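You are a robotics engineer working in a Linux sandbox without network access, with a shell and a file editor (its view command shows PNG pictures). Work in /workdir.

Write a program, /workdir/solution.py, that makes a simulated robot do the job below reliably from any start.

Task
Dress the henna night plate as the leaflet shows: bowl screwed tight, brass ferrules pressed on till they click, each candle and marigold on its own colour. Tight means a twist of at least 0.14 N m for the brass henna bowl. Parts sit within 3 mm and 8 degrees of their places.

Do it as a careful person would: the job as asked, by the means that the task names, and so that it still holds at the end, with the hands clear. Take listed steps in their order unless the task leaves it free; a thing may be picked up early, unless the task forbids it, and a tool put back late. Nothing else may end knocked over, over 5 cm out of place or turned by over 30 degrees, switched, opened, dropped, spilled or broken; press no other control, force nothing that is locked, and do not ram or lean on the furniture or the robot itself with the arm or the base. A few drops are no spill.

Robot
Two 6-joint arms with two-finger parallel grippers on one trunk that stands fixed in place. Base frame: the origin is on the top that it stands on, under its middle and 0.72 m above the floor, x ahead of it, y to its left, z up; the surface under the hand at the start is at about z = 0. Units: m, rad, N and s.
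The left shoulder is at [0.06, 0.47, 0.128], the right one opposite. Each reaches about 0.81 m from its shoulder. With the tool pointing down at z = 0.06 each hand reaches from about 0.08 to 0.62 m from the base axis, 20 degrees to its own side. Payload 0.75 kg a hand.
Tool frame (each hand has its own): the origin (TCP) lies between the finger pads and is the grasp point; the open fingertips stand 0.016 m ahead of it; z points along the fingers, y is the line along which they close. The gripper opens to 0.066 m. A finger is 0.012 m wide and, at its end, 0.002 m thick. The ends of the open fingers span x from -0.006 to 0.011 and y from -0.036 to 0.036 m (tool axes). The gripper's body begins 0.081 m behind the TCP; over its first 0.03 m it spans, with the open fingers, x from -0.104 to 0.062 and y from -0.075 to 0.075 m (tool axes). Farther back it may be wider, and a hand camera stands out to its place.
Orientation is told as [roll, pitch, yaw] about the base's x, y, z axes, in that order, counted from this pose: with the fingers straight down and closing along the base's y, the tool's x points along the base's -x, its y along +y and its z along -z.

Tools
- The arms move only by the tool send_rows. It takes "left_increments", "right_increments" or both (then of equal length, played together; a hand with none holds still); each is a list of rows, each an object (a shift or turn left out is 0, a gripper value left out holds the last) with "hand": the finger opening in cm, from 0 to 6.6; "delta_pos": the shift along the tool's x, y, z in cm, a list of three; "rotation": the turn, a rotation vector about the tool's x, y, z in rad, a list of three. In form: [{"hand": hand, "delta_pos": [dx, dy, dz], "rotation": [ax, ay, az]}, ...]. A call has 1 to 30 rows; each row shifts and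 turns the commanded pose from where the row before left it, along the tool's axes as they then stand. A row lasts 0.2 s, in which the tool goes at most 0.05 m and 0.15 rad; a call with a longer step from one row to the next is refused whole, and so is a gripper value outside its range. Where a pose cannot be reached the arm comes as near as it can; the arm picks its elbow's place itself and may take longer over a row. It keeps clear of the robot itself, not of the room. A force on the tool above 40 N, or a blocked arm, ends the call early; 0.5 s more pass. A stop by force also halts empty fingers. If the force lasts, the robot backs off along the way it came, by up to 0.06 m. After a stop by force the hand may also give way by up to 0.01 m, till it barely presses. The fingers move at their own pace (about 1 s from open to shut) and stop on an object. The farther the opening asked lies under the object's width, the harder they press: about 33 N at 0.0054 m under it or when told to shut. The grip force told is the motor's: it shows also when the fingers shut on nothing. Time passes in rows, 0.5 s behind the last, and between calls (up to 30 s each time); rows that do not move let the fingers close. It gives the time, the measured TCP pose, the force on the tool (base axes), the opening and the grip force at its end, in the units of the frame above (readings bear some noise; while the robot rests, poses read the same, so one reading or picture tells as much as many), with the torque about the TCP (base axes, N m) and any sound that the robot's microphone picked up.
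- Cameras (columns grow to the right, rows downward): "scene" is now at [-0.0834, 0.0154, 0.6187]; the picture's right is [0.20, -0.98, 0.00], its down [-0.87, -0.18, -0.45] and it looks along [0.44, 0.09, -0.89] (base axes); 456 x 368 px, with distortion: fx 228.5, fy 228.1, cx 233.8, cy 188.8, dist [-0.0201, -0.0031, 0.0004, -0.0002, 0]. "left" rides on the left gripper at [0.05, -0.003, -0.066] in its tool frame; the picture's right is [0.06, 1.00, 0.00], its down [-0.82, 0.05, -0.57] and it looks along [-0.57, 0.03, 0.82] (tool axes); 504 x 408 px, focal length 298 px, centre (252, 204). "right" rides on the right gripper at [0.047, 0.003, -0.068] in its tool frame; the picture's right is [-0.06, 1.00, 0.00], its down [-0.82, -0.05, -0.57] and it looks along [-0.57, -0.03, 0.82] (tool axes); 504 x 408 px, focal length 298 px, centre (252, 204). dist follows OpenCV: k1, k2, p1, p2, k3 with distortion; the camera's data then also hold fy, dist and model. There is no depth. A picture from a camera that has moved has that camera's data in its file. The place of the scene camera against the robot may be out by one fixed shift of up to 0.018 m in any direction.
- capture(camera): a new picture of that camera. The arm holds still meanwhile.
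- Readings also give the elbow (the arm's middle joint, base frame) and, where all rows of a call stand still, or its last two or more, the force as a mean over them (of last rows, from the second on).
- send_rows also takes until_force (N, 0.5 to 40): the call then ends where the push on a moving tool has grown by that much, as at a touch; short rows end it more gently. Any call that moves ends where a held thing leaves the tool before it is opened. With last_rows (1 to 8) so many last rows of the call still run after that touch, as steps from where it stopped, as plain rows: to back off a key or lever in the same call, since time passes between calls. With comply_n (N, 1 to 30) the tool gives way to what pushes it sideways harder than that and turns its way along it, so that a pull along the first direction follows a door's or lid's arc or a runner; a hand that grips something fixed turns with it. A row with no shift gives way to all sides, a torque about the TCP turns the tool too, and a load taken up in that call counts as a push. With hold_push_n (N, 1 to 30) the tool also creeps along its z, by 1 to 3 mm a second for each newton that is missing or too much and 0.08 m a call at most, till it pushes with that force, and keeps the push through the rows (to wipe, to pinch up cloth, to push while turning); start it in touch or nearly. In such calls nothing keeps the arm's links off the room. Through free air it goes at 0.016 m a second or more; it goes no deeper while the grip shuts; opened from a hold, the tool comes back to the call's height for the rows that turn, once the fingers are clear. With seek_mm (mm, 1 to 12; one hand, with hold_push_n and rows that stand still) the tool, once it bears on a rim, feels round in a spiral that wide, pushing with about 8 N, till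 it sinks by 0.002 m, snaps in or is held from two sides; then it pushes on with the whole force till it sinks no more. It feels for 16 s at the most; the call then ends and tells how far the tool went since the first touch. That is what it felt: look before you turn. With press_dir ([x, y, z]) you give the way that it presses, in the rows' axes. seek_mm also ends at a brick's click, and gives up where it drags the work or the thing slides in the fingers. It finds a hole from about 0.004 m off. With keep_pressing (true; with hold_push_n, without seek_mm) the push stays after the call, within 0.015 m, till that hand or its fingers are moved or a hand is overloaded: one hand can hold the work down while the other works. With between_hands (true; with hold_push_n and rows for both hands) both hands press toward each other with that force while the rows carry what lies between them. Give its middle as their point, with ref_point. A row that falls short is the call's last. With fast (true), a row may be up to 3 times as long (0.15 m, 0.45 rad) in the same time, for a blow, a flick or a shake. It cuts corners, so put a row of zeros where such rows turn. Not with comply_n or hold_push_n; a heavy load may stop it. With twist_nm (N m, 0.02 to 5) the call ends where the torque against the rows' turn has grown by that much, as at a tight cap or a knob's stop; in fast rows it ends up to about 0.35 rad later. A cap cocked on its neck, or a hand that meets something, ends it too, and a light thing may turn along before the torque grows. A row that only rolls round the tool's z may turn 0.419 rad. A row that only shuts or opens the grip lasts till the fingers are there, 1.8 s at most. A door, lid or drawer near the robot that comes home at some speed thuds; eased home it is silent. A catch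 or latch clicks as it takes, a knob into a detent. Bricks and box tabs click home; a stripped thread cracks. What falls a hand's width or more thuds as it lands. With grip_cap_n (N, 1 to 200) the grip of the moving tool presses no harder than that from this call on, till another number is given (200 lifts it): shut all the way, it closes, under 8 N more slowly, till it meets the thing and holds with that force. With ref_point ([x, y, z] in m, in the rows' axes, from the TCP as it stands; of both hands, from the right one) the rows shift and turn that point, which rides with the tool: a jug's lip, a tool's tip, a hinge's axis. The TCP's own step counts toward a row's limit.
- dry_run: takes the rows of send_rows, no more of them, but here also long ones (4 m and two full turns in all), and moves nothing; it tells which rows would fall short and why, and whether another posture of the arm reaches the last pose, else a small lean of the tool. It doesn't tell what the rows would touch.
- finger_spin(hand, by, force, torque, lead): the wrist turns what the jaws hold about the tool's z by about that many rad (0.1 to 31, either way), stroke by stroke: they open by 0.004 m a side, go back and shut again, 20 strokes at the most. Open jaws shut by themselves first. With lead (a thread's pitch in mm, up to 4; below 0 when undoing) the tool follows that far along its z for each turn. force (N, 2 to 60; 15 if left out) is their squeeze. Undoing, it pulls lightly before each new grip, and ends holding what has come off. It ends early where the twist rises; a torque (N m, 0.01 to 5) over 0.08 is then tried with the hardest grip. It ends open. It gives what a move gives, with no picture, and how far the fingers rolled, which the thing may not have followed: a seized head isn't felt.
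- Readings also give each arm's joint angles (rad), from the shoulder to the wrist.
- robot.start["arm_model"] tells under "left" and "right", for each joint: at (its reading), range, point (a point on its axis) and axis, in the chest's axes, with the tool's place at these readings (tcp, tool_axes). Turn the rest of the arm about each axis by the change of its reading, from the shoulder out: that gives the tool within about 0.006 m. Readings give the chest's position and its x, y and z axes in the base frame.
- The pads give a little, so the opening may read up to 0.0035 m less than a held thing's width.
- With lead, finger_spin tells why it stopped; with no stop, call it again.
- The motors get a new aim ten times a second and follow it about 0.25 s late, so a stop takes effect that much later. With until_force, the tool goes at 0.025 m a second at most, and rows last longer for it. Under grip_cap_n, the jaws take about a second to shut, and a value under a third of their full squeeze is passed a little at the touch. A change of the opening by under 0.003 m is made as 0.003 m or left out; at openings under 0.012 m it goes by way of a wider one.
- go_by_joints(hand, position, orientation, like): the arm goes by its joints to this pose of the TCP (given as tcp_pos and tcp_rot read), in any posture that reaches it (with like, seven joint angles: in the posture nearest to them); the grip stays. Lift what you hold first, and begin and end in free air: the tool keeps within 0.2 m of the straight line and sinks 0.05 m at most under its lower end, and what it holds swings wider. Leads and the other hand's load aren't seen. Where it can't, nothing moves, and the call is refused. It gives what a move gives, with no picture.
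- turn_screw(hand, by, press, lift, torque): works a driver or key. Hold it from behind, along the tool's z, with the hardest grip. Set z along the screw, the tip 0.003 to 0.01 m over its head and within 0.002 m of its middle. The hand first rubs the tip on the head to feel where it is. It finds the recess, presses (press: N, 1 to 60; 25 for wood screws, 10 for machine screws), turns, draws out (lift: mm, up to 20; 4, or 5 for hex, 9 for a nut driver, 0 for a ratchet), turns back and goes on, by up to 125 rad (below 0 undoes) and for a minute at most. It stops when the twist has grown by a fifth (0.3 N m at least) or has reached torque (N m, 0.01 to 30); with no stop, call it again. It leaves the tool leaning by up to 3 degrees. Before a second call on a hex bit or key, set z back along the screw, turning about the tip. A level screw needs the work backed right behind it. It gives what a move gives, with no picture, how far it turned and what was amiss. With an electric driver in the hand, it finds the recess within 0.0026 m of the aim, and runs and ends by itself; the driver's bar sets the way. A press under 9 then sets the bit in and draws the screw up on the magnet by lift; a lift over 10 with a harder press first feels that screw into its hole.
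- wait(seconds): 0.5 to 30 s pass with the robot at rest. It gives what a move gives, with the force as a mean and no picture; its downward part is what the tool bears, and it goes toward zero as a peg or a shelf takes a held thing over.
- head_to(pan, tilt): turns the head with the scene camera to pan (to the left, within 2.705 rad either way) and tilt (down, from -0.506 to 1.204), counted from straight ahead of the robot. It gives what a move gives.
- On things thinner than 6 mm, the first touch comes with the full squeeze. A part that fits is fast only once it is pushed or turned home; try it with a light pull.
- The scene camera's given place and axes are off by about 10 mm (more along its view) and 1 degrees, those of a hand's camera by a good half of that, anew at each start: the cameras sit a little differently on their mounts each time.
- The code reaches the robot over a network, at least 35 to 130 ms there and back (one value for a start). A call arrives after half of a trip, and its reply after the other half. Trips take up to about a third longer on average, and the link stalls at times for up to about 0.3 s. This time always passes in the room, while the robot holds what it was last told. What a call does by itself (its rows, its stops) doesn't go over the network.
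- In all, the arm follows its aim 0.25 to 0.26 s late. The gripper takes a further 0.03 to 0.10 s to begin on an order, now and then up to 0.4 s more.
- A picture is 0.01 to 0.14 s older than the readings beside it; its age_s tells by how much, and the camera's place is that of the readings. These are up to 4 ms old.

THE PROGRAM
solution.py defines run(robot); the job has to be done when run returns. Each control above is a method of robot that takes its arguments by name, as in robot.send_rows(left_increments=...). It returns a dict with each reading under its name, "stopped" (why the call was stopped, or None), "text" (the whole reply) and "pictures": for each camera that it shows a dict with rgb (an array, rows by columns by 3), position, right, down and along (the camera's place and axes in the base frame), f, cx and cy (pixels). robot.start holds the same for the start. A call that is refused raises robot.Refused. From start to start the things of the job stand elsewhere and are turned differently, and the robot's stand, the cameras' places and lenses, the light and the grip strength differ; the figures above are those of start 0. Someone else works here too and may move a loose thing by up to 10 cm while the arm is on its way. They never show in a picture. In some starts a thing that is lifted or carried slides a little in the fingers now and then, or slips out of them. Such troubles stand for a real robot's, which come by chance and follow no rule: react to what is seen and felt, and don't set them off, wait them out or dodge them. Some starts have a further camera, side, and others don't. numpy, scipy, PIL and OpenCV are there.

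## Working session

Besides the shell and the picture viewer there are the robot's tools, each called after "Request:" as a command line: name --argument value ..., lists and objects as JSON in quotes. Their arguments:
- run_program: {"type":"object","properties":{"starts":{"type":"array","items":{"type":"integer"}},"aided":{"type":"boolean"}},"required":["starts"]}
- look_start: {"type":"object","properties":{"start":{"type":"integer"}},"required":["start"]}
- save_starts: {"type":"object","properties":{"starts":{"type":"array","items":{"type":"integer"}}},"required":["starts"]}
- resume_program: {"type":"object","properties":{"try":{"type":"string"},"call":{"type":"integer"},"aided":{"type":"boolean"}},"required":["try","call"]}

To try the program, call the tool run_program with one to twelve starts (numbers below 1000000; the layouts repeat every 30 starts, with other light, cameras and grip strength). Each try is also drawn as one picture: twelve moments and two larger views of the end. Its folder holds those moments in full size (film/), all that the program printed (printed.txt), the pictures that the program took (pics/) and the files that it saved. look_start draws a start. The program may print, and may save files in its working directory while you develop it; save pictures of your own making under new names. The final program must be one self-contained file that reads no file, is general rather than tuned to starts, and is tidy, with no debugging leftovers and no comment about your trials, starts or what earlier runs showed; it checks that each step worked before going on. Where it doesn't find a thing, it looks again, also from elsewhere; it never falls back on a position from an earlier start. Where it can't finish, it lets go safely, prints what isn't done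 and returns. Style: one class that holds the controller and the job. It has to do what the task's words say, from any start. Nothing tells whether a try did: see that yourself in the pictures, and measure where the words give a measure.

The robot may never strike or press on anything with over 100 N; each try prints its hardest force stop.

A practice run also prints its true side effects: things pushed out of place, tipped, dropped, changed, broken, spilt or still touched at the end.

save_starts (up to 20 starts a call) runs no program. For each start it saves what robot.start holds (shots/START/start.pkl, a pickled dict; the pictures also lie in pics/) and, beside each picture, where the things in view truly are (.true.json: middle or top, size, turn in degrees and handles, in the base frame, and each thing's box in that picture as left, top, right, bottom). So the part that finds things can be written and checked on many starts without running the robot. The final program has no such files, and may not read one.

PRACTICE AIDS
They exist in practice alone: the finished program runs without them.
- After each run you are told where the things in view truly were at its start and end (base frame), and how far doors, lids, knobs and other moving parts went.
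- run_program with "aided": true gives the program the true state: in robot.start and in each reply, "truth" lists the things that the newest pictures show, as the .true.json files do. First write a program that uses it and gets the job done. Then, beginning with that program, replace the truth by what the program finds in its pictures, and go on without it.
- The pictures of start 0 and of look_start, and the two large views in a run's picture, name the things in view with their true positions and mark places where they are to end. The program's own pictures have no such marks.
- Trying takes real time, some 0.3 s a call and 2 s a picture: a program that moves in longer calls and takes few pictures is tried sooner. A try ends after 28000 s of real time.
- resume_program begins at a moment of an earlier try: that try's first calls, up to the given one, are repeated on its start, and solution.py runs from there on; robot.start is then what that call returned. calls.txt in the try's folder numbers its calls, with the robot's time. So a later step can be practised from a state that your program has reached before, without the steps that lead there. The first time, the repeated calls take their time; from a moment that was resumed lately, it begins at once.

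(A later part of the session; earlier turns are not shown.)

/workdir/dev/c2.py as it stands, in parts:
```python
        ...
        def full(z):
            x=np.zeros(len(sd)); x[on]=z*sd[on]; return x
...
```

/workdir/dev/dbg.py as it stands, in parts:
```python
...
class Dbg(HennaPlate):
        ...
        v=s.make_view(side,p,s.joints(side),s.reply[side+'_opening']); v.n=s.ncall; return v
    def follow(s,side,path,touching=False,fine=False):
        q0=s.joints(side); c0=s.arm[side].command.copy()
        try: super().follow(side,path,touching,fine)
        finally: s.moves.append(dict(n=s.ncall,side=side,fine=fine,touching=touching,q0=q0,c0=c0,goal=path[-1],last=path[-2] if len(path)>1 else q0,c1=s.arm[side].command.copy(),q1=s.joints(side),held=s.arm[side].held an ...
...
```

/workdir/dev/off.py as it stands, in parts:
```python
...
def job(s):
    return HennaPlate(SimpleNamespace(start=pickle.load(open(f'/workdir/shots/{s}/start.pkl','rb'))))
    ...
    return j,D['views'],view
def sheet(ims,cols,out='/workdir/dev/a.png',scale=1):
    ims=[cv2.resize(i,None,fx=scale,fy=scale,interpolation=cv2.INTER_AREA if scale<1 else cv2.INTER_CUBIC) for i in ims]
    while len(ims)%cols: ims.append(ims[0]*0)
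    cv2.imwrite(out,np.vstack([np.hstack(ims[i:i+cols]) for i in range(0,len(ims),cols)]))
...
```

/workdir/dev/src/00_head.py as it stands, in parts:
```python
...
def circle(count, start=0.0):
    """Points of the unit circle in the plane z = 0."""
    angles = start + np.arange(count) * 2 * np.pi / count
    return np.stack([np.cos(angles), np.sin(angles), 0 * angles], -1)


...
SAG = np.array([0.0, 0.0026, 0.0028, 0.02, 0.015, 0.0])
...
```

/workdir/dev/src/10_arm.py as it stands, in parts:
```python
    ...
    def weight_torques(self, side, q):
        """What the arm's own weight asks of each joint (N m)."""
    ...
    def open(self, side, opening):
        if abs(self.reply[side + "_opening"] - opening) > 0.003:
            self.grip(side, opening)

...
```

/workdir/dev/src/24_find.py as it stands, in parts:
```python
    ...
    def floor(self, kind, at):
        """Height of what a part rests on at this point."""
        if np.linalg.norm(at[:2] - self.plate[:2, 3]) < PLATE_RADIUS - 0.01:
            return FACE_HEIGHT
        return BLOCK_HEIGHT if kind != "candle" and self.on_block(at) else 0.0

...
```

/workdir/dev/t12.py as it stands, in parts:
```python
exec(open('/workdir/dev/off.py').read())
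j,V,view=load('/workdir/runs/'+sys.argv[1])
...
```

Request:
run_program --starts '[0,2,3,4]' --aided true

```text
start 0: the program ran to its end; ended at 1236 s after 721 calls; force stops 0; side effects: none; picture: runs/027_start0/film.png
truly, at the start (base frame, m): henna night plate middle [0.331, 0.043, 0.011], turned -94.0 degrees; candle middle [0.385, -0.195, 0.039], turned 180.0 degrees; plastic marigold middle [0.036, 0.092, 0.018], turned -154.0 degrees; candle middle [0.445, -0.195, 0.039], turned 180.0 degrees; plastic marigold middle [0.361, 0.214, 0.018], turned 175.0 degrees; candle middle [0.385, -0.255, 0.039], turned 180.0 degrees; plastic marigold middle [0.185, 0.327, 0.018], turned 64.0 degrees; candle middle [0.445, -0.255, 0.039], turned 180.0 degrees; plastic marigold middle [0.281, 0.379, 0.018], turned 12.0 degrees; brass henna bowl middle [0.435, 0.299, 0.025], turned 15.0 degrees; candle ferrule middle [0.139, -0.102, 0.013], turned -135.0 degrees; candle ferrule middle [0.576, -0.224, 0.013], turned 172.0 degrees; candle ferrule middle [0.314, -0.164, 0.013], turned -8.0 degrees; candle ferrule middle [0.045, -0.084, 0.013], turned 168.0 degrees; leaflet middle [0.613, 0.029, 0.133], turned -91.0 degrees; lac bangle middle [0.32, -0.445, 0.006], turned -90.0 degrees
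truly, at the end (base frame, m): henna night plate middle [0.325, 0.05, 0.011], turned -95.0 degrees; candle middle [0.385, -0.195, 0.039], turned 180.0 degrees; plastic marigold middle [0.036, 0.092, 0.018], turned -154.0 degrees; candle middle [0.445, -0.195, 0.039], turned 180.0 degrees; candle middle [0.385, -0.255, 0.039], turned 180.0 degrees; plastic marigold middle [0.185, 0.327, 0.018], turned 64.0 degrees; candle middle [0.445, -0.255, 0.039], turned 180.0 degrees; plastic marigold middle [0.281, 0.379, 0.018], turned 12.0 degrees; brass henna bowl middle [0.325, 0.05, 0.029], turned -10.0 degrees; candle ferrule middle [0.27, 0.116, 0.021], turned -157.0 degrees; candle ferrule middle [0.576, -0.224, 0.013], turned 172.0 degrees; candle ferrule middle [0.179, 0.143, 0.014], turned -121.0 degrees; candle ferrule middle [0.26, -0.006, 0.022], turned -115.0 degrees; lac bangle middle [0.32, -0.445, 0.006], turned -90.0 degrees; lac bangle middle [0.225, -0.445, 0.006], turned -90.0 degrees; kara bangle middle [0.32, -0.54, 0.008], turned -90.0 degrees
Trying again: no grip gets the ferrule to its place
Trying again: stopped in row 15 (left hand): the held thing left the tool; the commanded pose is now the measured one
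Trying again: the brass ferrule is nowhere to be seen
Trying again: no free way for the arm
Trying again: no grip gets the ferrule to its place
Trying again: the hand can't get over the ferrule
Trying again: the hand can't get over the ferrule
Trying again: the hand can't get over the ferrule
Trying again: the hand can't get over the ferrule
EXC (self.nearer(part.pose[:3, 3]), place) for _ in range(2)):
                                         ~~~~~~~~~~^^^^^^^^^^^^^^^^^^^^^^^^^^^^^^^^^^^^^^
  File "solution.py", line 1573, in press
    raise NoWay("the hand can't get over the ferrule")
<run_path>.NoWay: the hand can't get over the ferrule

start 2: the program ran to its end; ended at 843 s after 601 calls; force stops 0; side effects: none; picture: runs/027_start2/film.png
truly, at the start (base frame, m): henna night plate middle [0.221, 0.092, 0.011], turned -1.0 degrees; candle middle [0.385, -0.095, 0.039], turned 180.0 degrees; plastic marigold middle [0.249, 0.06, 0.022], turned -100.0 degrees; candle middle [0.445, -0.095, 0.039], turned 180.0 degrees; plastic marigold middle [0.397, 0.233, 0.018], turned 35.0 degrees; candle middle [0.385, -0.155, 0.039], turned 180.0 degrees; plastic marigold middle [0.395, 0.091, 0.018], turned -30.0 degrees; candle middle [0.445, -0.155, 0.039], turned 180.0 degrees; plastic marigold middle [0.124, 0.271, 0.018], turned 121.0 degrees; brass henna bowl middle [0.352, 0.431, 0.025], turned 41.0 degrees; candle ferrule middle [0.221, -0.253, 0.013], turned 91.0 degrees; candle ferrule middle [0.312, -0.26, 0.013], turned 17.0 degrees; candle ferrule middle [0.4, -0.221, 0.013], turned 96.0 degrees; candle ferrule middle [0.122, -0.17, 0.013], turned -58.0 degrees; leaflet middle [0.589, 0.205, 0.133], turned -89.0 degrees;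 lac bangle middle [0.32, -0.345, 0.006], turned -90.0 degrees
truly, at the end (base frame, m): henna night plate middle [0.22, 0.094, 0.011], turned 0.0 degrees; candle middle [0.385, -0.095, 0.039], turned 180.0 degrees; plastic marigold middle [0.165, -0.132, 0.012], turned -49.0 degrees; candle middle [0.445, -0.095, 0.039], turned 180.0 degrees; plastic marigold middle [0.397, 0.233, 0.018], turned 35.0 degrees; candle middle [0.385, -0.155, 0.039], turned 180.0 degrees; plastic marigold middle [0.395, 0.091, 0.018], turned -30.0 degrees; candle middle [0.445, -0.155, 0.039], turned 180.0 degrees; plastic marigold middle [0.124, 0.271, 0.018], turned 121.0 degrees; brass henna bowl middle [0.22, 0.094, 0.029], turned 1.0 degrees; candle ferrule middle [0.159, 0.033, 0.022], turned 146.0 degrees; candle ferrule middle [0.4, -0.221, 0.013], turned 96.0 degrees; candle ferrule middle [0.122, -0.17, 0.013], turned -58.0 degrees; lac bangle middle [0.225, -0.345, 0.006], turned -90.0 degrees; leaflet middle [0.589, 0.205, 0.133], turned -89.0 degrees; lac bangle middle [0.32, -0.345, 0.006], turned -90.0 degrees
Trying again: the hand can't get over the ferrule
Trying again: the hand can't get over the ferrule
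Trying again: the hand can't get over the ferrule
Trying again: the hand can't get over the ferrule
Trying again: the hand can't get over the ferrule
Trying again: the hand can't get over the ferrule
Trying again: the hand can't get over the ferrule
Trying again: the hand can't get over the ferrule
Trying again: the hand can't get over the ferrule
EXC (self.nearer(part.pose[:3, 3]), place) for _ in range(2)):
                                         ~~~~~~~~~~^^^^^^^^^^^^^^^^^^^^^^^^^^^^^^^^^^^^^^
  File "solution.py", line 1573, in press
    raise NoWay("the hand can't get over the ferrule")
<run_path>.NoWay: the hand can't get over the ferrule

start 3: the program ran to its end; ended at 1761 s after 1173 calls; force stops 0; side effects: none; picture: runs/027_start3/film.png
truly, at the start (base frame, m): henna night plate middle [0.245, 0.022, 0.011], turned 173.0 degrees; candle middle [0.385, -0.195, 0.039], turned 180.0 degrees; plastic marigold middle [0.247, 0.361, 0.018], turned -114.0 degrees; candle middle [0.445, -0.195, 0.039], turned 180.0 degrees; plastic marigold middle [0.361, 0.18, 0.018], turned -103.0 degrees; candle middle [0.385, -0.255, 0.039], turned 180.0 degrees; plastic marigold middle [0.174, 0.292, 0.018], turned 131.0 degrees; candle middle [0.445, -0.255, 0.039], turned 180.0 degrees; plastic marigold middle [0.129, 0.213, 0.018], turned -90.0 degrees; brass henna bowl middle [0.379, 0.374, 0.025], turned -44.0 degrees; candle ferrule middle [0.475, -0.356, 0.013], turned 28.0 degrees; candle ferrule middle [0.275, -0.29, 0.013], turned 105.0 degrees; candle ferrule middle [0.436, -0.105, 0.013], turned 56.0 degrees; candle ferrule middle [0.39, -0.362, 0.013], turned 92.0 degrees; leaflet middle [0.609, 0.054, 0.133], turned -94.0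 degrees; lac bangle middle [0.32, -0.445, 0.006], turned -90.0 degrees
truly, at the end (base frame, m): henna night plate middle [0.244, 0.019, 0.011], turned 174.0 degrees; candle middle [0.177, -0.035, 0.058], turned -147.0 degrees; plastic marigold middle [0.331, 0.009, 0.024], turned -156.0 degrees; candle middle [0.191, 0.086, 0.058], turned -103.0 degrees; plastic marigold middle [0.235, -0.069, 0.024], turned 143.0 degrees; candle middle [0.311, 0.072, 0.058], turned -61.0 degrees; plastic marigold middle [0.157, 0.028, 0.024], turned 89.0 degrees; candle middle [0.298, -0.049, 0.058], turned -151.0 degrees; plastic marigold middle [0.254, 0.106, 0.024], turned -156.0 degrees; brass henna bowl middle [0.244, 0.019, 0.029], turned -105.0 degrees; candle ferrule middle [0.298, -0.048, 0.021], turned 0.0 degrees; candle ferrule middle [0.312, 0.072, 0.021], turned 53.0 degrees; candle ferrule middle [0.177, -0.035, 0.021], turned -102.0 degrees; candle ferrule middle [0.191, 0.086, 0.021], turned -69.0 degrees; lac bangle middle [0.32, -0.445, 0.006], turned -90.0 degrees; lac bangle middle [0.225, -0.445, 0.006], turned -90.0 degrees
Trying again: the ferrule doesn't go into its place
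Trying again: no free way for the arm
Trying again: no grip gets the marigold to its place
Trying again: no grip gets the marigold to its place
Trying again: no grip gets the marigold to its place
Trying again: no grip gets the marigold to its place
Trying again: the candle doesn't go into its place
done 1173

start 4: the program ran to its end; ended at 1280 s after 880 calls; force stops 0; side effects: none; picture: runs/027_start4/film.png
truly, at the start (base frame, m): henna night plate middle [0.277, 0.028, 0.011], turned -88.0 degrees; candle middle [0.385, -0.195, 0.039], turned 180.0 degrees; plastic marigold middle [0.246, 0.435, 0.018], turned 29.0 degrees; candle middle [0.445, -0.195, 0.039], turned 180.0 degrees; plastic marigold middle [0.348, 0.353, 0.018], turned -8.0 degrees; candle middle [0.385, -0.255, 0.039], turned 180.0 degrees; plastic marigold middle [0.085, 0.099, 0.018], turned 86.0 degrees; candle middle [0.445, -0.255, 0.039], turned 180.0 degrees; plastic marigold middle [0.438, 0.38, 0.018], turned 74.0 degrees; brass henna bowl middle [0.05, 0.242, 0.025], turned 33.0 degrees; candle ferrule middle [0.141, -0.259, 0.013], turned -130.0 degrees; candle ferrule middle [0.316, -0.154, 0.013], turned 108.0 degrees; candle ferrule middle [0.37, 0.2, 0.013], turned -29.0 degrees; candle ferrule middle [0.263, -0.217, 0.013], turned -75.0 degrees; leaflet middle [0.614, -0.014, 0.133], turned -89.0 degrees
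truly, at the end (base frame, m): henna night plate middle [0.276, 0.028, 0.011], turned -88.0 degrees; candle middle [0.213, 0.086, 0.058], turned -163.0 degrees; plastic marigold middle [0.274, 0.116, 0.024], turned 56.0 degrees; candle middle [0.335, 0.091, 0.058], turned -48.0 degrees; plastic marigold middle [0.364, 0.031, 0.024], turned -67.0 degrees; candle middle [0.339, -0.031, 0.058], turned -152.0 degrees; plastic marigold middle [0.28, -0.06, 0.024], turned 52.0 degrees; candle middle [0.218, -0.035, 0.058], turned -141.0 degrees; plastic marigold middle [0.189, 0.024, 0.024], turned 131.0 degrees; brass henna bowl middle [0.276, 0.028, 0.029], turned 47.0 degrees; candle ferrule middle [0.335, 0.091, 0.021], turned -113.0 degrees; candle ferrule middle [0.213, 0.086, 0.021], turned 73.0 degrees; candle ferrule middle [0.339, -0.031, 0.021], turned -159.0 degrees; candle ferrule middle [0.218, -0.035, 0.021], turned 129.0 degrees; lac bangle middle [0.32, -0.445, 0.006], turned -90.0 degrees; lac bangle middle [0.225, -0.445, 0.006], turned -90.0 degrees
Trying again: the bowl isn't where it was
Trying again: the plate doesn't show under the hand
done 880
```

```bash
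cd /workdir; cat > dev/tr.sh <<'EOF'
#!/bin/bash
# tr.sh run [lines before] [max]: context of troubles
grep -B${2:-6} -m${3:-20} "TROUBLE" /workdir/runs/$1/dbg.txt | grep -v CHECKPOINT | sed 's/array//g; s/  */ /g' | cut -c1-${4:-170}
EOF
chmod +x dev/tr.sh; dev/tr.sh 027_start0 6 6; echo ======; dev/tr.sh 027_start2 4 1; echo =====; dev/tr.sh 027_start4 7
```

```text
#200 t310 twist 0.19 l [330.1 47.4 53.7] roll 2.68 F [-3.3, 5.1, 15.7] M [-0.26, -0.06, 0.19] op 0.0543 33.2 
#202 t312 twist 0.19 l [330.1 47.4 53.7] roll 2.68 F [-3.8, 4.4, 15.3] M [-0.29, -0.13, 0.19] op 0.0543 33.1 
#204 t314 twist 0.37 l [330.1 47.4 53.7] roll 2.68 F [0.4, -2.8, 17.7] M [0.28, 0.01, 0.37] op 0.0543 32.6 
#211 t326 inspect ferrule brass [ 0.5784 -0.222 0.0112] -> [ 0.5774 -0.222 0.0139] [-0.9889 0.1481 -0.0073] q 0.54 ([0.576, -0.224, 0.013], 172.0, 91)
#211 t326 openness [0.6 0. ]
#211 t326 TROUBLE no grip gets the ferrule to its place
--
#272 t462 plan ferrule brass left 20 5.5 0.38 None
#275 t466 standing ferrule [-0.1 0.3 0.4] [-0.0067 0.0017 1. ] q 0.64 col 0.60 low 0.0002
#276 t468 at l [101.1 172.3 25.1] roll 1.21 F [-0.2, -1.8, 4.5] M [0.19, 0.0, 0.12] op 0.042 0.1 
#277 t469 shut l [102.4 172.7 24.4] roll 1.21 F [0.0, 1.6, 4.3] M [0.05, -0.1, 0.01] op 0.0255 32.6 
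#279 t471 held ferrule [3. 0.4 6.8] [-0.349 0.003 -0.937] q 0.76 op 0.0255
#280 t475 TEXT send_rows ['stopped in row 15 (left hand): the held thing left the tool; the commanded pose is now the measured one']
#280 t475 TROUBLE stopped in row 15 (left hand): the held thing left the tool; the commanded pose is now the measured one
#287 t484 inspect ferrule brass [0.2722 0.1124 0.017 ] -> [0.2728 0.1115 0.0171] [ 0.8923 -0.4514 -0.0007] q 0.00 ([0.231, 0.113, 0.032], -101.0, 0)
#300 t506 inspect ferrule brass [0.3379 0.0687 0.0152] -> [0.342 0.0682 0.0211] [ 0.001 -0.0016 1. ] q 0.12 ([0.231, 0.113, 0.032], -101.0, 0)
#306 t524 inspect ferrule brass [ 0.2653 -0.0289 0.0156] -> [ 0.262 -0.0307 0.0184] [ 0.8652 0.5014 -0.0024] q 0.00 ([0.139, -0.102, 0.013], -135.0, 91)
#345 t596 inspect ferrule brass [0.2345 0.1139 0.0272] -> [0.2331 0.1135 0.0219] [0.0086 0.0044 1. ] q 0.08 ([0.231, 0.113, 0.032], -101.0, 0)
#379 t659 TROUBLE the brass ferrule is nowhere to be seen
--
#450 t772 bear 26 l [272.6 111.4 43.1] roll -0.89 F [-3.3, 6.2, 20.2] M [-0.21, -0.11, 0.0] op 0.0 26.0 
#453 t774 plate [-1. 1. 0.4] moved 1.6 15
#459 t793 inspect ferrule brass [ 0.0459 -0.0815 0.0119] -> [ 0.0459 -0.0819 0.0134] [ 0.9788 -0.2044 0.0144] q 0.49 ([0.045, -0.084, 0.013], 168.0, 91)
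#459 t793 openness [-0.6 -0.55]
#459 t793 plan ferrule brass left -110 3.14 2.91 (([0.117 , 0.172 , 0.0138]), ([-1., 0., 0.]))
#459 t793 TROUBLE no free way for the arm
#466 t814 inspect ferrule brass [ 0.5774 -0.222 0.0139] -> [ 0.5772 -0.222 0.0141] [-0.9889 0.1486 -0.0076] q 0.54 ([0.576, -0.224, 0.013], 172.0, 91)
#466 t814 openness [0.6 0. ]
#466 t814 TROUBLE no grip gets the ferrule to its place
--
#556 t976 z5.5 rel [-1.3 0.4 7. ] [0.6 0.4] F [0.2, -2.1, 2.4] 
#557 t977 z3.9 rel [-1. 0.4 5.3] [0.6 0.4] F [0.1, -2.4, 3.2] 
#558 t977 z0.8 rel [-1.1 0.3 2.2] [0.6 0.4] F [0.7, -1.5, 3.0] 
#559 t977 held ferrule [3.9 0.4 5.5] [-0.464 0.002 -0.886] q 0.63 op 0.0252
#559 t977 plate [ 0.1 -0.2 0.1] moved 0.4 17
#559 t977 sunk rel [-0.6 0.3 2.3] [0.3 0.7] F [0.7, -1.5, 3.0] 
#561 t980 TROUBLE the hand can't get over the ferrule
======
#261 t442 z0.8 rel [-0.5 -0.4 1.8] [-0. 0.4] F [-1.5, 1.2, 3.0] 
#262 t442 held ferrule [2.3 0.2 7. ] [-0.391 0.002 -0.921] q 0.42 op 0.0252
#262 t442 plate [-0.2 -0.2 -0.3] moved 0.5 21
#262 t442 sunk rel [-0.3 -0.2 2.1] [0.1 0.3] F [-1.5, 1.2, 3.0] 
#264 t445 TROUBLE the hand can't get over the ferrule
=====
#76 t126 candle green (([ 0.445, -0.194, 0.039]), 1)
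#76 t126 candle red (([ 0.386, -0.254, 0.039]), 0)
#76 t126 candle red (([ 0.386, -0.194, 0.039]), 0)
#81 t142 inspect bowl brass [0.0492 0.2421 0.0362] -> [0.0487 0.242 0.0347] [ 0.0033 -0.0138 0.9999] q 0.41 ([0.05, 0.242, 0.025], 33.0, 0)
#81 t142 plan bowl brass left 0 4.71 0.04 None
#83 t147 standing bowl [0.8 0.3 0.1] [ 0.0029 -0.013 0.9999] q 0.03 col 0.00 low 0.0006
#83 t147 TROUBLE the bowl isn't where it was
--
#765 t1127 plate [ 0.3 -0.1 -0.2] moved 0.5 37
#767 t1129 held candle [ 5.7 0.5 11.4] [-0.436 0.015 -0.9 ] q 0.45 op 0.0168
#767 t1129 no plate None
#769 t1132 plate [ 0. -0.3 -0. ] moved 0.3 37
#771 t1134 held candle [ 5.4 0.5 11.6] [-0.443 0.016 -0.897] q 0.43 op 0.0168
#771 t1134 no plate None
#773 t1137 plate [-0.2 0.3 0.2] moved 0.5 36
#773 t1137 TROUBLE the plate doesn't show under the hand
```

```bash
cd /workdir && grep -E "bear|tips|snap" runs/027_start4/dbg.txt | sed 's/  */ /g' | cut -c1-120 | sed -n 12,70p; dev/tr.sh 027_start3 8
```

```text
#189 t310 bear 12 l [277.1 27.7 53.8] roll 2.69 F [-0.3, -1.0, 15.7] M [0.35, 0.15, 0.02] op 0.0552 30.8 
#192 t320 bear 5 l [277. 27.4 53.3] roll -0.01 F [0.2, 3.5, 6.1] M [0.24, 0.05, 0.0] op 0.0552 31.1 
#193 t321 bear 8 l [277. 27.4 53.3] roll -0.01 F [0.5, -1.0, 7.9] M [0.18, 0.2, 0.01] op 0.0552 30.9 
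#194 t321 bear 12 l [277. 27.4 53.3] roll -0.01 F [-0.5, 1.1, 11.3] M [0.06, 0.2, 0.01] op 0.0552 30.9 
#195 t322 bear 16 l [277. 27.4 53.3] roll -0.01 F [-2.2, 6.7, 13.6] M [-0.24, -0.15, -0.01] op 0.0552 30.7 
#196 t323 bear 19 l [277. 27.4 53.3] roll -0.01 F [-2.2, 6.3, 15.7] M [-0.26, -0.19, 0.06] op 0.0552 31.1 
#281 t443 tips l [216.3 87.5 50.7] roll 1.46 F [0.3, -1.5, 3.0] M [0.22, 0.05, -0.04] op 0.0 22.2 
#282 t444 tips l [217.1 88.3 45.6] roll 1.46 F [-0.1, 1.0, 4.5] M [0.27, 0.14, 0.02] op 0.0 21.3 
#283 t444 tips l [217.9 87.2 44.6] roll 1.46 F [-1.6, -0.3, 7.4] M [0.2, 0.11, 0.02] op 0.0 21.6 
#284 t445 bear 5 l [217.8 87.2 44.5] roll 1.46 F [-2.5, 5.3, 6.2] M [0.17, 0.0, -0.03] op 0.0 21.4 
#285 t446 bear 8 l [217.9 87. 44.4] roll 1.46 F [-2.4, 3.1, 10.4] M [0.35, 0.07, 0.01] op 0.0 21.4 
#286 t447 bear 12 l [217.9 86.9 44.3] roll 1.45 F [-1.9, 1.0, 13.6] M [0.36, 0.15, 0.02] op 0.0 20.8 
#287 t447 bear 16 l [217.9 86.9 44.1] roll 1.46 F [-2.3, 2.7, 14.9] M [0.25, 0.19, 0.05] op 0.0 21.5 
#288 t448 TEXT go_by_joints ['heard: snap']
#288 t448 bear 19 l [216.8 86.8 43.2] roll 1.46 F [-2.5, 1.4, 18.7] M [0.11, 0.03, 0.03] op 0.0 21.8 
#396 t614 tips l [332.7 92.2 51.8] roll -2.44 F [0.9, -0.4, 3.3] M [0.24, 0.07, -0.01] op 0.0 22.8 
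#397 t614 tips l [332. 91.7 46.6] roll -2.44 F [0.1, -1.1, 3.9] M [0.21, 0.1, -0.01] op 0.0 22.6 
#398 t615 tips l [332. 91.4 44.9] roll -2.44 F [0.0, -1.0, 7.1] M [0.25, 0.14, 0.01] op 0.0 22.8 
#399 t616 bear 5 l [332.1 91.4 44.8] roll -2.44 F [-3.3, 3.7, 6.4] M [0.17, 0.1, -0.01] op 0.0 22.3 
#400 t617 bear 8 l [332.3 91.2 44.7] roll -2.44 F [-3.8, 4.1, 9.0] M [0.0, 0.1, 0.02] op 0.0 22.6 
#401 t617 bear 12 l [332.3 91.2 44.4] roll -2.44 F [-3.5, 5.4, 10.3] M [-0.15, -0.1, -0.02] op 0.0 22.4 
#402 t618 bear 16 l [332.5 91.1 44.1] roll -2.44 F [1.4, -0.8, 14.6] M [0.26, 0.2, 0.03] op 0.0 21.7 
#403 t619 bear 19 l [332.5 91.1 44. ] roll -2.44 F [-2.3, 2.8, 16.5] M [0.07, 0.1, 0.01] op 0.0 22.6 
#404 t620 bear 22 l [332.6 91.1 43.9] roll -2.44 F [-4.8, 5.7, 17.8] M [-0.15, -0.22, 0.01] op 0.0 22.4 
#405 t620 TEXT go_by_joints ['heard: snap']
#405 t620 bear 26 l [333.4 91.8 43.4] roll -2.44 F [1.9, -1.1, 22.5] M [0.14, 0.28, 0.03] op 0.0 21.9 
#489 t736 tips r [222.5 -35.4 51.3] roll 1.45 F [-0.6, 1.8, 2.4] M [-0.19, 0.0, -0.01] op 0.0 20.0 
#490 t737 tips r [221.9 -33.9 47.1] roll 1.45 F [-3.3, -8.1, 0.2] M [-0.15, 0.06, 0.02] op 0.0 19.7 
#491 t738 tips r [222.2 -32.9 45.6] roll 1.45 F [0.9, 4.4, 8.4] M [-0.21, 0.0, 0.01] op 0.0 20.1 
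#492 t738 bear 5 r [222.4 -32.7 45.5] roll 1.45 F [-0.6, -1.5, 7.1] M [-0.15, 0.04, 0.02] op 0.0 20.1 
#493 t739 bear 8 r [222.5 -32.5 45.4] roll 1.45 F [-0.9, -0.5, 8.9] M [-0.2, 0.04, -0.01] op 0.0 20.2 
#494 t740 bear 12 r [222.5 -32.5 45.3] roll 1.45 F [-1.2, -0.6, 10.1] M [-0.1, 0.15, -0.04] op 0.0 19.8 
#495 t741 bear 16 r [222.5 -32.1 44.9] roll 1.45 F [-1.3, -4.3, 14.1] M [0.21, -0.01, -0.04] op 0.0 19.3 
#496 t742 bear 19 r [222.6 -31.8 44.7] roll 1.45 F [1.2, 4.8, 15.8] M [-0.14, 0.13, -0.07] op 0.0 19.6 
#497 t742 bear 22 r [222.7 -31.7 44.7] roll 1.45 F [-0.2, 0.9, 17.8] M [0.07, -0.02, 0.01] op 0.0 19.8 
#498 t743 bear 26 r [222.7 -31.7 44.6] roll 1.45 F [-0.6, -1.8, 19.2] M [0.14, 0.05, -0.02] op 0.0 20.2 
#499 t744 TEXT go_by_joints ['heard: snap']
#499 t744 bear 30 r [222.3 -31.9 44.3] roll 1.45 F [-3.5, -5.0, 20.1] M [0.34, -0.15, 0.02] op 0.0 19.4 
#581 t880 tips r [336.4 -29. 50.5] roll -2.43 F [0.6, 1.4, 2.9] M [-0.21, 0.04, 0.02] op 0.0 24.1 
#582 t881 tips r [335.9 -28.7 45.6] roll -2.43 F [1.4, 0.9, 3.1] M [-0.2, 0.06, 0.01] op 0.0 24.6 
#583 t882 tips r [336.2 -28.3 44.8] roll -2.43 F [0.9, 1.5, 6.3] M [-0.2, 0.14, -0.02] op 0.0 24.3 
#584 t882 bear 5 r [336.4 -28.3 43.8] roll -2.43 F [-3.6, -5.4, 6.4] M [-0.03, 0.0, 0.04] op 0.0 23.7 
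#585 t883 bear 8 r [336.7 -28.1 43.7] roll -2.43 F [0.7, 1.0, 12.1] M [-0.09, 0.12, -0.02] op 0.0 24.0 
#586 t884 bear 12 r [336.8 -28.1 43.7] roll -2.43 F [-0.7, -2.0, 12.9] M [-0.15, 0.08, -0.03] op 0.0 23.9 
#587 t885 bear 16 r [336.8 -28.1 43.8] roll -2.43 F [-0.3, 0.5, 15.2] M [-0.19, 0.17, -0.04] op 0.0 23.7 
#588 t885 bear 19 r [336.8 -28.1 43.6] roll -2.43 F [-2.4, -4.5, 15.9] M [0.02, -0.07, 0.02] op 0.0 24.1 
#589 t886 TEXT go_by_joints ['heard: snap']
#589 t886 bear 22 r [337.1 -28.6 42.8] roll -2.44 F [1.1, 3.1, 19.9] M [-0.23, 0.18, -0.04] op 0.0 24.0 
#641 t991 held ferrule [10.3 0.1 6.5] [-0.537 0.005 -0.843] q 0.66 op 0.0249
#641 t991 plate [-0. -0.1 0.2] moved 0.5 25
#644 t994 over rel [-1.4 -1.5 13.3] [ 0.1 -0. ] F [7.9, -7.2, -2.9] 
#645 t995 z10.7 rel [-1.5 -0.6 11.6] [-0. -0.4] F [0.2, -0.3, 4.1] 
#646 t996 z8.1 rel [-1.2 -0.5 11. ] [-0.6 -0.7] F [1.9, 1.4, 10.1] 
#647 t996 held ferrule [9.7 0.1 8.8] [-0.601 0.005 -0.8 ] q 0.63 op 0.0249
#647 t996 plate [-0. 0.3 -0.1] moved 0.6 14
#647 t996 sunk rel [-0.7 -0.1 9.4] [2.2 2.6] F [1.9, 1.4, 10.1] 
#648 t997 TROUBLE the ferrule doesn't go into its place
--
#744 t1172 bear 16 l [312.3 70.8 44.2] roll -2.55 F [-1.5, 2.3, 15.4] M [0.17, 0.0, 0.04] op 0.0 22.1 
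#745 t1173 bear 19 l [312.3 70.8 44.2] roll -2.55 F [-0.9, 2.7, 16.3] M [0.09, 0.03, 0.05] op 0.0 22.7 
#746 t1174 TEXT go_by_joints ['heard: snap']
#746 t1174 bear 22 l [313. 71.2 43. ] roll -2.55 F [0.0, -0.3, 20.6] M [0.22, 0.16, -0.02] op 0.0 22.8 
#749 t1176 plate [-0.5 0.4 -0.2] moved 1.3 24
#754 t1184 inspect marigold pink [0.1325 0.2122 0.0259] -> [0.1326 0.2115 0.0256] [-0.0024 -0.0007 1. ] q 0.66 ([0.129, 0.213, 0.018], -90.0, 0)
#754 t1184 plan marigold pink left 30 5.76 0.24 None
#755 t1187 TROUBLE no free way for the arm
#760 t1195 inspect marigold pink [0.3639 0.1784 0.0099] -> [0.3641 0.178 0.0098] [-0.0012 -0.0027 -1. ] q 0.60 ([0.361, 0.18, 0.018], -103.0, 180)
#760 t1195 TROUBLE no grip gets the marigold to its place
--
#846 t1321 held marigold [3.9 0.1 5.3] [-0.5 0.019 -0.866] q 0.41 op 0.0317
#846 t1321 plate [-0.3 0.1 -0.1] moved 0.3 16
#846 t1321 sunk rel [ 0.3 -0.5 2.8] [-0.2 0.6] F [0.5, 0.0, 6.8] 
#849 t1325 plate [-0. -0.3 0.2] moved 0.4 40
#849 t1325 standing marigold [-0.8 -4.1 -1.2] [-0.0138 -0.0479 0.9988] q 0.61 col 0.91 low 0.0050
#849 t1325 seated marigold [ 0.1 3. -1.2] [-0.8 -2.7] ([0.254, 0.106, 0.024], -156.0, 0)
#854 t1332 inspect marigold pink [0.3641 0.178 0.0098] -> [0.3644 0.1779 0.0098] [-0.0021 -0.0024 -1. ] q 0.61 ([0.361, 0.18, 0.018], -103.0, 180)
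#854 t1332 TROUBLE no grip gets the marigold to its place
#859 t1345 inspect marigold pink [0.3644 0.1779 0.0098] -> [0.3641 0.1783 0.01 ] [ 0.0011 -0.0014 -1. ] q 0.61 ([0.361, 0.18, 0.018], -103.0, 180)
#859 t1345 TROUBLE no grip gets the marigold to its place
#864 t1358 inspect marigold pink [0.3641 0.1783 0.01 ] -> [0.3641 0.1781 0.0097] [-0.0017 -0.003 -1. ] q 0.66 ([0.361, 0.18, 0.018], -103.0, 180)
#864 t1358 TROUBLE no grip gets the marigold to its place
--
#1009 t1544 over rel [ 1.5 1.9 40.3] [0.1 0. ] F [0.0, 1.4, -6.2] 
#1010 t1544 held candle [3.8 0.1 7.5] [-0.369 0.006 -0.93 ] q 0.52 op 0.0167
#1010 t1544 plate [-0.2 -0.3 -0.1] moved 0.7 15
#1013 t1547 over rel [ 1.6 1.8 35.9] [-0.1 -0.2] F [4.2, 8.2, -0.4] 
#1014 t1548 z32.4 rel [ 0.8 0.5 35.3] [0.1 0.4] F [-1.1, -0.5, 7.3] 
#1015 t1548 held candle [3.9 0.1 7.3] [-0.377 0.006 -0.926] q 0.49 op 0.0167
#1015 t1548 plate [-0.2 -0.3 0.1] moved 0.6 16
#1015 t1548 sunk rel [ 1.1 0.8 35.4] [-0.2 -0.1] F [-1.1, -0.5, 7.3] 
#1016 t1549 TROUBLE the candle doesn't go into its place
```

```bash
cd /workdir && cat > dev/t13.py <<'EOF'
exec(open('/workdir/dev/off.py').read())
j=job(0)
import matplotlib; matplotlib.use('Agg'); import matplotlib.pyplot as plt
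runs=sys.argv[1:]
fig,ax=plt.subplots(len(runs),5,figsize=(20,3.6*len(runs)),squeeze=False)
for r,run in enumerate(runs):
    M=pickle.load(open(f'/workdir/runs/{run}/log.pkl','rb'))['moves']
    M=[m for m in M if m['fine'] and m['side']=='left' and (not m['touching'] or m['F'][2]<4.5)]
    for k in range(5):
        x=[];y=[];c=[]
        for m in M:
            load=j.weight_torques(m['side'],m['q1'])
            x.append(1000*(m['q1'][k]-m['q0'][k])); y.append(1000*(m['c1'][k]-m['q1'][k]+SAG[k]*load[k])); c.append(abs(m['c1'][k]-m['c0'][k])<1e-9)
        ax[r,k].scatter(np.clip(x,-15,15),y,c=['r' if t else 'b' for t in c],s=7); ax[r,k].set_title(f'{run} j{k}'); ax[r,k].grid()
plt.tight_layout(); plt.savefig('/workdir/dev/a.png',dpi=75)
EOF
python3 -c "import matplotlib" && python3 dev/t13.py 027_start3 027_start4 027_start0
```

```text
Traceback (most recent call last):
  File "<string>", line 1, in <module>
    import matplotlib
ModuleNotFoundError: No module named 'matplotlib'
```

```bash
cd /workdir && cat > dev/plot.py <<'EOF'
def scatter(x,y,c=None,title='',size=(330,260),xr=None,yr=None):
    x,y=np.asarray(x,float),np.asarray(y,float); W,H=size; im=np.full((H,W,3),255,np.uint8)
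    xr=xr or (x.min()-1e-9,x.max()+1e-9); yr=yr or (y.min()-1e-9,y.max()+1e-9)
    X=lambda v:int(30+(np.clip(v,*xr)-xr[0])/(xr[1]-xr[0])*(W-38)); Y=lambda v:int(H-18-(np.clip(v,*yr)-yr[0])/(yr[1]-yr[0])*(H-36))
    def ticks(r):
        s=10**np.floor(np.log10((r[1]-r[0])/4)); s*=[k for k in(1,2,5,10) if (r[1]-r[0])/(s*k)<9][0]; return np.arange(np.ceil(r[0]/s),r[1]/s+1e-6)*s
    for t in ticks(xr): cv2.line(im,(X(t),18),(X(t),H-18),(120,)*3 if abs(t)<1e-9 else (225,)*3); cv2.putText(im,'%g'%round(t,4),(X(t)-8,H-4),0,0.35,(0,0,0))
    for t in ticks(yr): cv2.line(im,(30,Y(t)),(W-8,Y(t)),(120,)*3 if abs(t)<1e-9 else (225,)*3); cv2.putText(im,'%g'%round(t,4),(1,Y(t)+3),0,0.35,(0,0,0))
    col=[(200,0,0),(0,0,230),(0,160,0),(0,160,220),(160,0,160)]
    for i in range(len(x)): cv2.circle(im,(X(x[i]),Y(y[i])),1,col[int(c[i])] if c is not None else col[0],-1)
    cv2.putText(im,title,(34,13),0,0.42,(0,0,0)); return im
EOF
cat > dev/t13.py <<'EOF'
exec(open('/workdir/dev/off.py').read()); exec(open('/workdir/dev/plot.py').read())
j=job(0); ims=[]
for run in sys.argv[1:]:
    M=pickle.load(open(f'/workdir/runs/{run}/log.pkl','rb'))['moves']
    M=[m for m in M if m['fine'] and m['side']=='left' and (not m['touching'] or m['F'][2]<4.5)]
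    for k in range(5):
        x=[];y=[];c=[]
        for m in M:
            load=j.weight_torques(m['side'],m['q1'])
            x.append(1000*(m['q1'][k]-m['q0'][k])); y.append(1000*(m['c1'][k]-m['q1'][k]+SAG[k]*load[k])); c.append(abs(m['c1'][k]-m['c0'][k])<1e-9)
        ims.append(scatter(x,y,c,f'{run} j{k} lead vs moved',xr=(-12,12)))
sheet(ims,5)
EOF
python3 dev/t13.py 027_start3 027_start4 027_start0
```

```text
(no output)
```

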